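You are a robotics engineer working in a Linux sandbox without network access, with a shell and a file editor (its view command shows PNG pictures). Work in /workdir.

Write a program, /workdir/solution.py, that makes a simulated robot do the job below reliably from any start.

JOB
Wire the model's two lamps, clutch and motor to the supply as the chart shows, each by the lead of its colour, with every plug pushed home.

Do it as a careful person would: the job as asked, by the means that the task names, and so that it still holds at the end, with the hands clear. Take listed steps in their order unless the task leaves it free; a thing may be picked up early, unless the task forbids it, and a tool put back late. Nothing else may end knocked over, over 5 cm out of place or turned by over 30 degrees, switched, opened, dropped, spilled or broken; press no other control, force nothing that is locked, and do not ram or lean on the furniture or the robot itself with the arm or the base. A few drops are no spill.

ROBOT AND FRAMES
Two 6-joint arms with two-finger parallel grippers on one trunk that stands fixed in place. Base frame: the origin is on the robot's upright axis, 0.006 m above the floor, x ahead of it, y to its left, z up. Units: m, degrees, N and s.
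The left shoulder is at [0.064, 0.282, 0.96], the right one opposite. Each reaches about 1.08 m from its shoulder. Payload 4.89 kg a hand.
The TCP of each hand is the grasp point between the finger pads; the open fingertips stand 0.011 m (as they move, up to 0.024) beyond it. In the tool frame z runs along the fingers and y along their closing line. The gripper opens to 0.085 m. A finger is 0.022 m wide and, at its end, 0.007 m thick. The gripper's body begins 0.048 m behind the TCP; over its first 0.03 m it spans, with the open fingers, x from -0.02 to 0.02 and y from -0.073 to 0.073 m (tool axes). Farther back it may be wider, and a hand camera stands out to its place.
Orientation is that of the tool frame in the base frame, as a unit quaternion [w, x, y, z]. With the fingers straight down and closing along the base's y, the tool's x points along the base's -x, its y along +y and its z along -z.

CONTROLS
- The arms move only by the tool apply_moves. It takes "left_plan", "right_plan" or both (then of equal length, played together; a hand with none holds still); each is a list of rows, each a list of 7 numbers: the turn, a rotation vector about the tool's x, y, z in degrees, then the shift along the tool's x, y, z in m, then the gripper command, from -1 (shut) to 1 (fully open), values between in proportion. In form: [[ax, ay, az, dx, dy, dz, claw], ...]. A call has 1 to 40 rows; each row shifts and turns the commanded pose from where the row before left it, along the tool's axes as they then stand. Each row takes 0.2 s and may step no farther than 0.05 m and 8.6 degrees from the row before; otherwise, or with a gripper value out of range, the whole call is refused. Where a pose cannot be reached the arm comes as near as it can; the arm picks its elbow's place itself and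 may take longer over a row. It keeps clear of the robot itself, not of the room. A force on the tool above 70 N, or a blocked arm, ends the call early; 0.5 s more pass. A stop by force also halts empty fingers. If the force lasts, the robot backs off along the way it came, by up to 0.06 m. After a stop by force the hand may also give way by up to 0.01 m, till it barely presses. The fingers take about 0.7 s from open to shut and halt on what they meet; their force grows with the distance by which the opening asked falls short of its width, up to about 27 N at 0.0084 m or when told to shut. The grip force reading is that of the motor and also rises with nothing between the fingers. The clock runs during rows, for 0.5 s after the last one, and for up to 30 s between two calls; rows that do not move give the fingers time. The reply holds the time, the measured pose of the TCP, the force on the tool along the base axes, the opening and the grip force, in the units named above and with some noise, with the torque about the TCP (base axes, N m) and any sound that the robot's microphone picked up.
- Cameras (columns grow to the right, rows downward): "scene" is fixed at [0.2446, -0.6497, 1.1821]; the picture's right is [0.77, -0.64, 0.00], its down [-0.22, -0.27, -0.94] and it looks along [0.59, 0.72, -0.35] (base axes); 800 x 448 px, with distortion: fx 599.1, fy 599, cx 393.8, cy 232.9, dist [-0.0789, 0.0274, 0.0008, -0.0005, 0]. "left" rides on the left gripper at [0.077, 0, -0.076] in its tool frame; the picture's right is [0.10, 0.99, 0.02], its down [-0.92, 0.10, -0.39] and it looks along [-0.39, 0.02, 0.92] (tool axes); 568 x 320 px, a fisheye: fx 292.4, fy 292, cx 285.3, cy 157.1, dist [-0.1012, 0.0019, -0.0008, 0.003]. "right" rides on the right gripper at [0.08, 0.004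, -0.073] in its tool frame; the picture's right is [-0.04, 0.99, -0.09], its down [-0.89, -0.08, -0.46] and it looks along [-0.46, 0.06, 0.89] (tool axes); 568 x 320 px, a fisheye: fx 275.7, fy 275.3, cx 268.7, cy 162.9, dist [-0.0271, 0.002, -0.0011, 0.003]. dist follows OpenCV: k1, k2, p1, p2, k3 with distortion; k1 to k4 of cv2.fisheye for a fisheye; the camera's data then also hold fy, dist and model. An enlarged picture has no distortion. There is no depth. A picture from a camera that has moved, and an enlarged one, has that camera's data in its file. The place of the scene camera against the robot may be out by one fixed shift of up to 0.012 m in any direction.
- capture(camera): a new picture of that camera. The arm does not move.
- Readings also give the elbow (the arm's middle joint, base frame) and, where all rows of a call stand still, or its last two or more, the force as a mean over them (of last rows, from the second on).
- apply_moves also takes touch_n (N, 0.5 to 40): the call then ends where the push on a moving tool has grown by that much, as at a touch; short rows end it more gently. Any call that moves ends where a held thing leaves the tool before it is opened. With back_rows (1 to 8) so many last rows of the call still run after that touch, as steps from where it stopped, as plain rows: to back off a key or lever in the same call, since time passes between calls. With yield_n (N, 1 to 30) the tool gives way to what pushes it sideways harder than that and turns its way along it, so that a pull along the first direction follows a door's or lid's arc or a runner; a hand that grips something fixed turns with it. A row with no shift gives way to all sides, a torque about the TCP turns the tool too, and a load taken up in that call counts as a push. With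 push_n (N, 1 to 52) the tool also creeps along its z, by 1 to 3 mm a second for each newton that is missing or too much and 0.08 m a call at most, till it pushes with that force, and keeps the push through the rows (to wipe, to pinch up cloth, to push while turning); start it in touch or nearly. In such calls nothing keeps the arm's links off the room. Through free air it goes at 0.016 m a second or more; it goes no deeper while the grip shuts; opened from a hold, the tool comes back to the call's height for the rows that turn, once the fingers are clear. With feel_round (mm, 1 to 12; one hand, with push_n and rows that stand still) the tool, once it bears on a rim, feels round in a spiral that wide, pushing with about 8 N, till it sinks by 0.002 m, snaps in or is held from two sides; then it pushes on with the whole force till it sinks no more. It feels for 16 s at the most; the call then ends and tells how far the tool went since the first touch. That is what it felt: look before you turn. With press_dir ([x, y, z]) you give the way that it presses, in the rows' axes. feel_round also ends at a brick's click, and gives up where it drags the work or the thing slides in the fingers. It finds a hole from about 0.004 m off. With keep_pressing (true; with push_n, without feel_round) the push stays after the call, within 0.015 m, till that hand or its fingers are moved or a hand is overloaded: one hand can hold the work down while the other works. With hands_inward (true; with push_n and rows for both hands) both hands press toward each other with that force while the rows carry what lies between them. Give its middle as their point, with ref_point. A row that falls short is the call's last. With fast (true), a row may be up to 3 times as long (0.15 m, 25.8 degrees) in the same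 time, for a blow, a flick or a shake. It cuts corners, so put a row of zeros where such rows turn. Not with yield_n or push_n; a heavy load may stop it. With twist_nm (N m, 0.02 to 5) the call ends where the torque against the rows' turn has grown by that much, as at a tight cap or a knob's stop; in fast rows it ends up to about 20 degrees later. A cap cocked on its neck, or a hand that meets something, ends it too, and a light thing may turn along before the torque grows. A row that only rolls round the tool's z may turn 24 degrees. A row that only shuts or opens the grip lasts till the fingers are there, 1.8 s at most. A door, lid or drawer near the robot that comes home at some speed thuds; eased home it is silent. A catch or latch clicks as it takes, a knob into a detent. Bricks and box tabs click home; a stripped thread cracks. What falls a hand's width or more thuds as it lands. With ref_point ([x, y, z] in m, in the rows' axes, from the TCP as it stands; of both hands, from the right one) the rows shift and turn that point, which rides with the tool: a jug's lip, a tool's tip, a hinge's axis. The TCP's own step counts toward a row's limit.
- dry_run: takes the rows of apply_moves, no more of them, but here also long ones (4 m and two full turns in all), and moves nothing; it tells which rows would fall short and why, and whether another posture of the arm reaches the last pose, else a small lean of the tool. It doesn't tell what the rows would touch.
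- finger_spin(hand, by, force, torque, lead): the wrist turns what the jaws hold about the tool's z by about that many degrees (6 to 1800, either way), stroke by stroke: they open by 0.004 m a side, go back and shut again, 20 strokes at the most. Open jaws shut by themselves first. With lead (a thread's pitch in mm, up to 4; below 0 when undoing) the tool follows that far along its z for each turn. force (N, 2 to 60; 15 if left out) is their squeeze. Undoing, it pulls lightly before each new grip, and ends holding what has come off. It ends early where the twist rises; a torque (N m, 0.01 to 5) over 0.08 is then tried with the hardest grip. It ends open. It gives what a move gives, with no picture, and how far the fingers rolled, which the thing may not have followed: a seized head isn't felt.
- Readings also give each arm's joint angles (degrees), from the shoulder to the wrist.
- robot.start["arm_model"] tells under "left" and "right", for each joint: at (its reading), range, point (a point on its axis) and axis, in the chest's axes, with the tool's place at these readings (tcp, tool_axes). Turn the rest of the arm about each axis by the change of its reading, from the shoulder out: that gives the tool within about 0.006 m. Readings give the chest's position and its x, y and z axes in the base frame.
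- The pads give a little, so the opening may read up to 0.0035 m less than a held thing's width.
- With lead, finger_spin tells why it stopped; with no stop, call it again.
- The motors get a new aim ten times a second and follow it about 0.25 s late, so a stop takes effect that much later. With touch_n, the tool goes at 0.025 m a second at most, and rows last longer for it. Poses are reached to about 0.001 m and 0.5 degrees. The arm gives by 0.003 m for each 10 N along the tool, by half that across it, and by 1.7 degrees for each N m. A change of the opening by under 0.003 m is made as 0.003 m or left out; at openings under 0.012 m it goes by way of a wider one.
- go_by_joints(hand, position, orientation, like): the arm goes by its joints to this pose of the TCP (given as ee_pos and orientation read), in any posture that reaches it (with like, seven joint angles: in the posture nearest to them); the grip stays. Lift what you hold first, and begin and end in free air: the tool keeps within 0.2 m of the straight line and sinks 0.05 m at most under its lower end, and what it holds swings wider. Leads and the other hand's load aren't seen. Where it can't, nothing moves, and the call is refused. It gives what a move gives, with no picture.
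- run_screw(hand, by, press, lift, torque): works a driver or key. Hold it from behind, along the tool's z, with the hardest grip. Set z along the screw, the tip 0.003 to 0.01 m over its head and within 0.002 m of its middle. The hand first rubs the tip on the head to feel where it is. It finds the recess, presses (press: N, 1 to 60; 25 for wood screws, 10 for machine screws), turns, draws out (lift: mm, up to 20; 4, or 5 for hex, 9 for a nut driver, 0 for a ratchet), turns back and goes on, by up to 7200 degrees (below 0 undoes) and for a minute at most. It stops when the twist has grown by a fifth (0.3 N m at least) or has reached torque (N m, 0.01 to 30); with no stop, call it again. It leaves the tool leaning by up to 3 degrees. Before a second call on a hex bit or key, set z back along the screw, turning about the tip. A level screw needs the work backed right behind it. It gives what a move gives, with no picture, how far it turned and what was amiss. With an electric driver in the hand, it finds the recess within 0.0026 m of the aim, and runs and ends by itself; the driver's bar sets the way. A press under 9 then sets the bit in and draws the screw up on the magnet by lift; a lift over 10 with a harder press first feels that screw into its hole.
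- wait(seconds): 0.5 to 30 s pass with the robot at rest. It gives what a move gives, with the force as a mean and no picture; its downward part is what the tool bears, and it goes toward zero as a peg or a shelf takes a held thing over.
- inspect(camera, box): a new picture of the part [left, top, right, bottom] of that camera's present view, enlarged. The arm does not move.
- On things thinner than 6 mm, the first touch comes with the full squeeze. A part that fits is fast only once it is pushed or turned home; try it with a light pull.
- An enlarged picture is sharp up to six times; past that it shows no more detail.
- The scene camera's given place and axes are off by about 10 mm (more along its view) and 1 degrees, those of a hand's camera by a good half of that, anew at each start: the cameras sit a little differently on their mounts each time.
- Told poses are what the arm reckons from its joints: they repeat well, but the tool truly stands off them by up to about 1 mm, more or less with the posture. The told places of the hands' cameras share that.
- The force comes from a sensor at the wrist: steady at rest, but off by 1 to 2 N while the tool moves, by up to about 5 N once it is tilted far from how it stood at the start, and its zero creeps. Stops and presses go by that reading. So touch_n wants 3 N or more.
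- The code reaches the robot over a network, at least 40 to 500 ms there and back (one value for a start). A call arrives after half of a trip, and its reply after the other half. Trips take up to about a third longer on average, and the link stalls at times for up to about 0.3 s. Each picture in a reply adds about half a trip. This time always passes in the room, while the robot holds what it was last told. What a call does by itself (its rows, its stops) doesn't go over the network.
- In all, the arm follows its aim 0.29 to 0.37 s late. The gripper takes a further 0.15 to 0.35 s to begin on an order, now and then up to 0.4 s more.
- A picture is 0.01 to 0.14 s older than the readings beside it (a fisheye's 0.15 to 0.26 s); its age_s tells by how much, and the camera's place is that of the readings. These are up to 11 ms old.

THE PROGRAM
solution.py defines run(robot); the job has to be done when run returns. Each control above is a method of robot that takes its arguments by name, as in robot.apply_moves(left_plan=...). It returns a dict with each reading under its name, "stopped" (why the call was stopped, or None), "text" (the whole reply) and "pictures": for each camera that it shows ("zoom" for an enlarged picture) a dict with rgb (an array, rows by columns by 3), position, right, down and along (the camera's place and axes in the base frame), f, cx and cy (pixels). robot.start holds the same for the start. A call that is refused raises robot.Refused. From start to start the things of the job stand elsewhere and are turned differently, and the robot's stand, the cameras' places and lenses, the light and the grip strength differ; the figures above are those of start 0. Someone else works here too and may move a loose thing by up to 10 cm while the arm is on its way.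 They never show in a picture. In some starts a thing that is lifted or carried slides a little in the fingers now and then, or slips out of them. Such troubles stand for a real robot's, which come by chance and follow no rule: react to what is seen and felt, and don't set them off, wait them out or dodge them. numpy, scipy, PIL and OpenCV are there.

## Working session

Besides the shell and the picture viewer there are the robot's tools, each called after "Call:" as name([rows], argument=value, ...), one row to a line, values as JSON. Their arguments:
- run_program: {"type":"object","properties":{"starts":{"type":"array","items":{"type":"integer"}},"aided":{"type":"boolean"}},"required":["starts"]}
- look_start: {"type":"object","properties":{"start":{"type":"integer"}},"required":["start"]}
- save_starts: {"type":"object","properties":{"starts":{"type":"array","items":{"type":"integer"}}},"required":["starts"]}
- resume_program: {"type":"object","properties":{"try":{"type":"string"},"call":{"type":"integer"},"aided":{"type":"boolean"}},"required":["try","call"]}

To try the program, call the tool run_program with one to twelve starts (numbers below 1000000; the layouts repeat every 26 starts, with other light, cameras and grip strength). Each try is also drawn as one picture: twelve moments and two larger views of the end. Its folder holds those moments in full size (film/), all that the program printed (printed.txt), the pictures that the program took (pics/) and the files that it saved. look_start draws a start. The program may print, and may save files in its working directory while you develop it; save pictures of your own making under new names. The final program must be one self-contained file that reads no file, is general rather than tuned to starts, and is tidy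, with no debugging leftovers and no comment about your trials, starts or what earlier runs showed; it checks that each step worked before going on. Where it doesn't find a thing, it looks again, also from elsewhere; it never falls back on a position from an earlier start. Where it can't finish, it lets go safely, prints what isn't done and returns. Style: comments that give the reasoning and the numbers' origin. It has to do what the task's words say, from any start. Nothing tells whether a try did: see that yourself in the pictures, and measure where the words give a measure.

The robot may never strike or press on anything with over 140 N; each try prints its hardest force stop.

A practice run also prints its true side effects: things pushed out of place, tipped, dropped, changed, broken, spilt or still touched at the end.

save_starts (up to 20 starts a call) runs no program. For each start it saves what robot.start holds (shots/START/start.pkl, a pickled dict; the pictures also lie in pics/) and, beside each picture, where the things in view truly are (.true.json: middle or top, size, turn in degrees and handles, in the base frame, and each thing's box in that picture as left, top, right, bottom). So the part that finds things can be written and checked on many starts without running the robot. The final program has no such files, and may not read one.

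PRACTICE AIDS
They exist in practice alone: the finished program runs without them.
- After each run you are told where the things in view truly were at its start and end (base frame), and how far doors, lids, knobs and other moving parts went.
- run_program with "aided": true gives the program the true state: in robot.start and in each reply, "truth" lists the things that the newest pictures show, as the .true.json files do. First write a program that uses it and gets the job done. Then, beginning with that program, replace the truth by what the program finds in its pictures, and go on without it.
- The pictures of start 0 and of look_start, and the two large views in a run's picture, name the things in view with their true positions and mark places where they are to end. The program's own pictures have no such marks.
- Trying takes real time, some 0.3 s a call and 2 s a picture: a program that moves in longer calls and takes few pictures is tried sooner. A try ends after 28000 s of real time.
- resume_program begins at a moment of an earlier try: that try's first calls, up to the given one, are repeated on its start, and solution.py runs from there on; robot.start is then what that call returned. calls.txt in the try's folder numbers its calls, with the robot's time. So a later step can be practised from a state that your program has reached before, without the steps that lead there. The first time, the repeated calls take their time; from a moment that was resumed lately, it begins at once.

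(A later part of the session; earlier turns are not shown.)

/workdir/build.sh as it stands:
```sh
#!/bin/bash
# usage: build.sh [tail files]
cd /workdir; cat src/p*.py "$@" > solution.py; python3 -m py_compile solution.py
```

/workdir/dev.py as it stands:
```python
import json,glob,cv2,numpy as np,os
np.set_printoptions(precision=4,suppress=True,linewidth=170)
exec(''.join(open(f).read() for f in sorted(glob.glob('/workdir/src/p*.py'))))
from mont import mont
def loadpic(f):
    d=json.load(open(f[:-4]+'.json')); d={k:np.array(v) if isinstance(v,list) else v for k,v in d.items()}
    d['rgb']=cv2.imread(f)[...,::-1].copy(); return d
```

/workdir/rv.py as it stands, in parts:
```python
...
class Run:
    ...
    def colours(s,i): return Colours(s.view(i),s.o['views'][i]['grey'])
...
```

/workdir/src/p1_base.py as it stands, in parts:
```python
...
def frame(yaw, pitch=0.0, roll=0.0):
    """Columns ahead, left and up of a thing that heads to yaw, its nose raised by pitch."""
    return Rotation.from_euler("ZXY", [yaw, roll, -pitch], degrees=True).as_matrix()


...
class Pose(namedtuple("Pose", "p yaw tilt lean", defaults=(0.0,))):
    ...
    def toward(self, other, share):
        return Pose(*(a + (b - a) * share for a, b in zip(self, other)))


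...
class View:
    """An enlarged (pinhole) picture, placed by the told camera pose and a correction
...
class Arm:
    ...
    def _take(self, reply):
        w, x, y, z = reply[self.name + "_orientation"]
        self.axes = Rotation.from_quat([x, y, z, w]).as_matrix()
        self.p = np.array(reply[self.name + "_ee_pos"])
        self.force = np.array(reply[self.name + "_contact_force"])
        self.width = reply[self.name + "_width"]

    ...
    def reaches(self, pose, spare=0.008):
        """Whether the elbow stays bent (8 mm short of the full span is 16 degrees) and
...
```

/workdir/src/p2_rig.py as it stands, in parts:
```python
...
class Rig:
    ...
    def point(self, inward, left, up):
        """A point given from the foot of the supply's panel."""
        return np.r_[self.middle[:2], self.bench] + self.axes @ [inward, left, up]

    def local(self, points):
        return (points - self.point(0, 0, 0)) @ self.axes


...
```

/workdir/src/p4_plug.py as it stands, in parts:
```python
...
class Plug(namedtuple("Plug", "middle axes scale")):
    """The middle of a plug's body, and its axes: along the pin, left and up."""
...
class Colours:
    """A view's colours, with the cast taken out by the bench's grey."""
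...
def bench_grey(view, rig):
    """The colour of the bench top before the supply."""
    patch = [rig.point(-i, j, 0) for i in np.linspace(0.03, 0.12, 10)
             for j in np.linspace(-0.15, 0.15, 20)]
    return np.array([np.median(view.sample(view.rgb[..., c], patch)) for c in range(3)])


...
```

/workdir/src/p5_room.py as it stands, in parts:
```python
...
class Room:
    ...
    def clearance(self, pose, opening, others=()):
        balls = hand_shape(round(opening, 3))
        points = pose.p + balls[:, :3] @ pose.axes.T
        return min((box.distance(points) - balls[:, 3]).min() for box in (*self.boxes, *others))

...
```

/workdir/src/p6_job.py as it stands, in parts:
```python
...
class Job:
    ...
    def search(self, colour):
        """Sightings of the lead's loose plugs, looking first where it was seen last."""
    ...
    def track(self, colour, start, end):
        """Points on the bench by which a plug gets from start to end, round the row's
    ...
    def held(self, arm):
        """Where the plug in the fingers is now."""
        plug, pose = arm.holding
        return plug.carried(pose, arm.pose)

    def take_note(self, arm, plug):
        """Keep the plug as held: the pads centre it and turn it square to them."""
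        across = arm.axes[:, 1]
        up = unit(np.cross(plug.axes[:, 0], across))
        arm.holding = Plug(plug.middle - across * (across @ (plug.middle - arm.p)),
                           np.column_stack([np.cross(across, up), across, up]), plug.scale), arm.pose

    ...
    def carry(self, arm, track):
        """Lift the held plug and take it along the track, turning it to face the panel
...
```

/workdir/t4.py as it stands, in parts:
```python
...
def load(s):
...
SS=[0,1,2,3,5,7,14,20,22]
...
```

Call:
resume_program(try="012_start1", call=209, aided=true)

```text
start 1: the program crashed; ended at 576 s after 0 calls; force stops 0; side effects: tr yellow lead b is still touched; picture: runs/013_start1/film.png
truly, at the start (base frame, m): red lead middle [0.916, 0.448, 0.737]; red plug middle [1.029, 0.43, 0.742], turned -125.0 degrees; red plug middle [1.024, 0.369, 0.742], turned -114.0 degrees; yellow lead middle [0.918, 0.249, 0.783]; yellow plug middle [1.026, 0.241, 0.744], turned -101.0 degrees; blue lead middle [0.747, -0.364, 0.737]; blue plug middle [0.869, -0.346, 0.742], turned -86.0 degrees; blue plug middle [0.863, -0.423, 0.742], turned -114.0 degrees; green lead middle [0.63, -0.515, 0.737]; green plug middle [0.675, -0.398, 0.742], turned -43.0 degrees; green plug middle [0.766, -0.475, 0.742], turned -65.0 degrees
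truly, at the end (base frame, m): red lead middle [0.916, 0.448, 0.737]; red plug middle [1.024, 0.369, 0.742], turned -114.0 degrees; yellow lead middle [0.725, -0.084, 0.762]; yellow plug middle [0.719, -0.064, 0.743], turned 76.0 degrees; yellow plug middle [0.813, -0.048, 0.764], turned 155.0 degrees; blue lead middle [0.735, -0.06, 0.758]; blue plug middle [0.801, -0.163, 0.763], turned -97.0 degrees; blue plug middle [0.826, 0.041, 0.763], turned -96.0 degrees; green lead middle [0.707, -0.13, 0.754]; green plug middle [0.791, -0.246, 0.763], turned 117.0 degrees; green plug middle [0.81, -0.093, 0.763], turned -97.0 degrees; wiring chart middle [1.051, -0.106, 0.919], turned -89.0 degrees
Traceback (most recent call last):
  File "solution.py", line 1237, in run
    robot.start['arm_model']={"left": {"at": [6.49, 23.47, 0.0, 80.9, 104.38, 90.0, 6.44], "range": [[-170.0, 170.0], [-95.0, 112.0], [0.0, 0.0], [2.0, 164.0], [-66.0, 273.0], [-170.0, 170.0], [-175.0, 175.0]], "point": [[0.06, 0.42, 0.0], [0.0444, 0.2829, 0.0], [0.0444, 0.2829, 0.0], [0.2274, 0.3939, 0.3898], [0.6047, 0.351, 0.2926], [0.5903, 0.2248, 0.2926], [0.6897, 0.2135, 0.1926]], "axis": [[0.0, 0.0, -1.0], [0.1131, 0.9936, 0.0], [0.0, 0.0, 0.0], [0.1131, 0.9936, 0.0], [-0.1131, -0.9936, 0.0], [0.9936, -0.1131, 0.0003], [-0.0003, 0.0, 1.0]], "slides": [false, false, false, false, false, false, false], "tcp": [0.6897, 0.2135, 0.0506], "tool_axes": [[-1.0, 0.0009, -0.0003], [0.0009, 1.0, 0.0], [0.0003, 0.0, -1.0]]}, "right": {"at": [6.34, 14.72, 0.0, 93.45, 108.15, 90.02, 6.34], "range": [[-170.0, 170.0], [-95.0, 112.0], [0.0, 0.0], [2.0, 164.0], [-66.0, 273.0], [-170.0, 170.0], [-175.0, 175.0]], "point": [[0.06, -0.42, 0.0], [0.0448, -0.2828, 0.0], [0.0448, -0.2828, 0.0], [0.1665, -0.4011, 0.4111], [0.5367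, -0.36, 0.2888], [0.5227, -0.2338, 0.2888], [0.6221, -0.2228, 0.1888]], "axis": [[0.0, 0.0, 1.0], [-0.1104, 0.9939, 0.0], [0.0, 0.0, 0.0], [-0.1104, 0.9939, 0.0], [0.1104, -0.9939, 0.0], [-0.9939, -0.1104, 0.0004], [-0.0004, -0.0004, -1.0]], "slides": [false, false, false, false, false, false, false], "tcp": [0.622, -0.2228, 0.0467], "tool_axes": [[-1.0, 0.0001, 0.0004], [0.0001, 1.0, -0.0004], [-0.0004, -0.0004, -1.0]]}}
                                                                                                                                                                                                                                                                                                                                                                                                                                                                                                                                                                                     ^^^^^
NameError: name 'false' is not defined. Did you mean: 'False'?
```

```bash
cd /workdir && sed -i 's/false/False/g' tail3.py && ./build.sh tail3.py && wc -l src/*.py
```

```text
  267 src/p1_base.py
  139 src/p2_rig.py
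   65 src/p3_chart.py
  189 src/p4_plug.py
  121 src/p5_room.py
  453 src/p6_job.py
 1234 total
```

Call:
resume_program(try="012_start1", call=209, aided=true)

```text
start 1: the program ran to its end; ended at 597 s after 24 calls; force stops 0; side effects: tr yellow lead b is still touched; picture: runs/014_start1/film.png
truly, at the start (base frame, m): red lead middle [0.916, 0.448, 0.737]; red plug middle [1.029, 0.43, 0.742], turned -125.0 degrees; red plug middle [1.024, 0.369, 0.742], turned -114.0 degrees; yellow lead middle [0.918, 0.249, 0.783]; yellow plug middle [1.026, 0.241, 0.744], turned -101.0 degrees; blue lead middle [0.747, -0.364, 0.737]; blue plug middle [0.869, -0.346, 0.742], turned -86.0 degrees; blue plug middle [0.863, -0.423, 0.742], turned -114.0 degrees; green lead middle [0.63, -0.515, 0.737]; green plug middle [0.675, -0.398, 0.742], turned -43.0 degrees; green plug middle [0.766, -0.475, 0.742], turned -65.0 degrees
truly, at the end (base frame, m): red lead middle [0.916, 0.448, 0.737]; red plug middle [1.029, 0.43, 0.742], turned -125.0 degrees; red plug middle [1.024, 0.369, 0.742], turned -114.0 degrees; yellow lead middle [0.726, -0.084, 0.761]; yellow plug middle [0.721, -0.064, 0.743], turned 74.0 degrees; yellow plug middle [0.815, -0.048, 0.763], turned 19.0 degrees; blue lead middle [0.736, -0.06, 0.758]; blue plug middle [0.801, -0.163, 0.763], turned -97.0 degrees; blue plug middle [0.826, 0.041, 0.763], turned -96.0 degrees; green lead middle [0.707, -0.13, 0.754]; green plug middle [0.791, -0.246, 0.763], turned 116.0 degrees; green plug middle [0.81, -0.093, 0.763], turned -97.0 degrees; wiring chart middle [1.051, -0.106, 0.919], turned -89.0 degrees
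0 [0. 0. 0.] [-27.2  -1.2  -1.6] 0.0156 [ 15.5   0.  -14. ] 156.0 89 
open [ 0.   0.  -0.1] [-1.3 -0.5 -2.5] 0.0224 [ 15.5   0.  -14. ] 142.0 89 
boot [-32.8  -0.9   2.6] [ 0.6  0.5 -1.5] 0.0096 [ 15.5   0.  -15. ] 136.0 90 
touch [-29.   -0.5   2.9] [-0.6  0.4 -1.6] 0.0092 [ 15.5   0.  -15. ] 50.0 90 
0 [-28.4  -0.3   2.7] [-7.2  1.2 -1. ] 0.0096 [ 15.5   0.  -15. ] 24.0 91 
1 [-28.1  -0.2   2.7] [-15.8  -1.6   1.2] 0.01 [ 15.5   0.  -15. ] 15.0 91 
2 [-27.9  -0.1   2.8] [-22.9  -2.4   2.5] 0.01 [ 15.5   0.  -15. ] 9.0 91 
3 [-27.4  -0.2   2.9] [-29.6  -2.9   3.3] 0.01 [ 16.5   0.2 -15. ] 6.0 91 
4 [-25.3  -0.2   3.2] [-33.5  -3.3   4.5] 0.01 [ 17.5   0.3 -15. ] 20.0 91 heard: snap
```

```bash
cd /workdir && cat >> rv.py <<'EOF'
def fake_job(r,i):
    class R: start=pickle.load(open('/workdir/shots/%d/start.pkl'%(int(r.d.split('start')[-1])%26),'rb'))
    j=Job(R); j.rig=r.rig; j.room=r.room; v=r.o['views'][i]; j.home=set(v['home']); j.wiring={'red':(0,3),'yellow':(1,4),'blue':(6,2),'green':(7,5)}
    return j,j.arms[v['arm']=='right']
def set_arm(r,arm,k):
    t=r.rep[k]; arm._take({n:eval(re.search(n+r': (\[.*?\]|[-\d.]+)',t).group(1)) for n in (arm.name+'_'+x for x in ('orientation','ee_pos','contact_force','width'))})
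EOF
python3 - <<'EOF'
from rv import *
r=Run('012_start22')
for i,k,col,pl in ((17,120,'green',(59,-389,-51)),(23,151,'blue',(123,-296,24))):
    j,a=fake_job(r,i); set_arm(r,a,k); a.opening=0; g=r.rig
    j.take_note(a,Plug(g.point(pl[0]/1e3,pl[1]/1e3,0.008),frame(g.yaw+pl[2]),1))
    def passable(arm,way):
        poses=[x.toward(y,s) for x,y in zip(way,way[1:]) for s in np.linspace(0,1,5)]
        print(' '.join('%s%d'%('' if arm.reaches(p,0.003) else 'X',1e3*r.room.clearance(p,arm.width)) for p in poses)); return False
    j.room.passable=passable
    t=j.track(col,j.held(a).middle,g.point(-0.085,-0.066,0) if col=='green' else g.point(0,-.36,0)); print(g.local(np.array(t))[:,:2].round(3).tolist())
    try: j.carry(a,t)
    except Failed: pass
EOF
```

```text
[[0.059, -0.389], [-0.085, -0.389], [-0.085, -0.066]]
7 5 7 13 21 21 21 20 20 21 21 53 83 110 135 135 82 76 76 76
7 5 7 13 21 21 21 20 20 21 21 47 56 79 107 107 79 69 72 76
7 5 7 13 21 21 21 20 20 21 21 47 56 79 107 107 78 68 68 68 68 68 69 72 76
7 5 7 13 21 21 35 46 61 81 81 88 100 117 135 135 82 76 76 76
[[0.123, -0.36], [-0.0, -0.36], [-0.0, -0.36]]
16 12 10 14 19 19 31 44 58 73 73 65 62 61 63 63 63 63 63 63
16 12 10 14 19 19 31 44 58 73 73 65 58 58 59 59 60 61 63 63
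16 12 10 14 19 19 31 44 58 73 73 65 58 58 59 59 59 59 59 59 59 60 61 63 63
16 12 10 14 19 19 30 43 57 71 71 60 59 59 63 63 63 63 63 63
```

```bash
cd /workdir && cat > t10.py <<'EOF'
from t4 import *
def front_edge(colours,rig,side):
    inward=np.arange(-0.04,-0.4,-0.005)
    bare=colours.bare(np.array([[rig.point(i,side*l,0) for l in np.linspace(0.15,0.45,30)] for i in inward])).mean(1)
    return inward[np.argmax(bare<0.4)],bare[:12].mean()
for s in SS:
    g,vs,m=load(s); o=pickle.load(open(f'runs/009_start{s}/out.pkl','rb')); out=[]
    for side,v in zip((-1,1),[v for k,v in vs if k=='over']):
        cam=int(side<0); grey=[bench_grey(View(p,o['corr'][cam]),g) for c,p,_,_ in o['sight'] if c==cam][0]
        out+=front_edge(Colours(v,grey),g,side)
    print(s,np.round(out,3),end=' | ')
EOF
python3 t10.py
```

```text
0 [-0.2    0.967 -0.195  0.964] | 1 [-0.2    0.978 -0.2    1.   ] | 2 [-0.205  0.886 -0.2    0.911] | 3 [-0.2    0.95  -0.2    0.883] | 5 [-0.2    1.    -0.2    0.903] | 7 [-0.2    0.95  -0.2    0.939] | 14 [-0.2    0.9   -0.2    0.922] | 20 [-0.2    0.897 -0.2    1.   ] | 22 [-0.2    0.972 -0.2    0.911] | 
```

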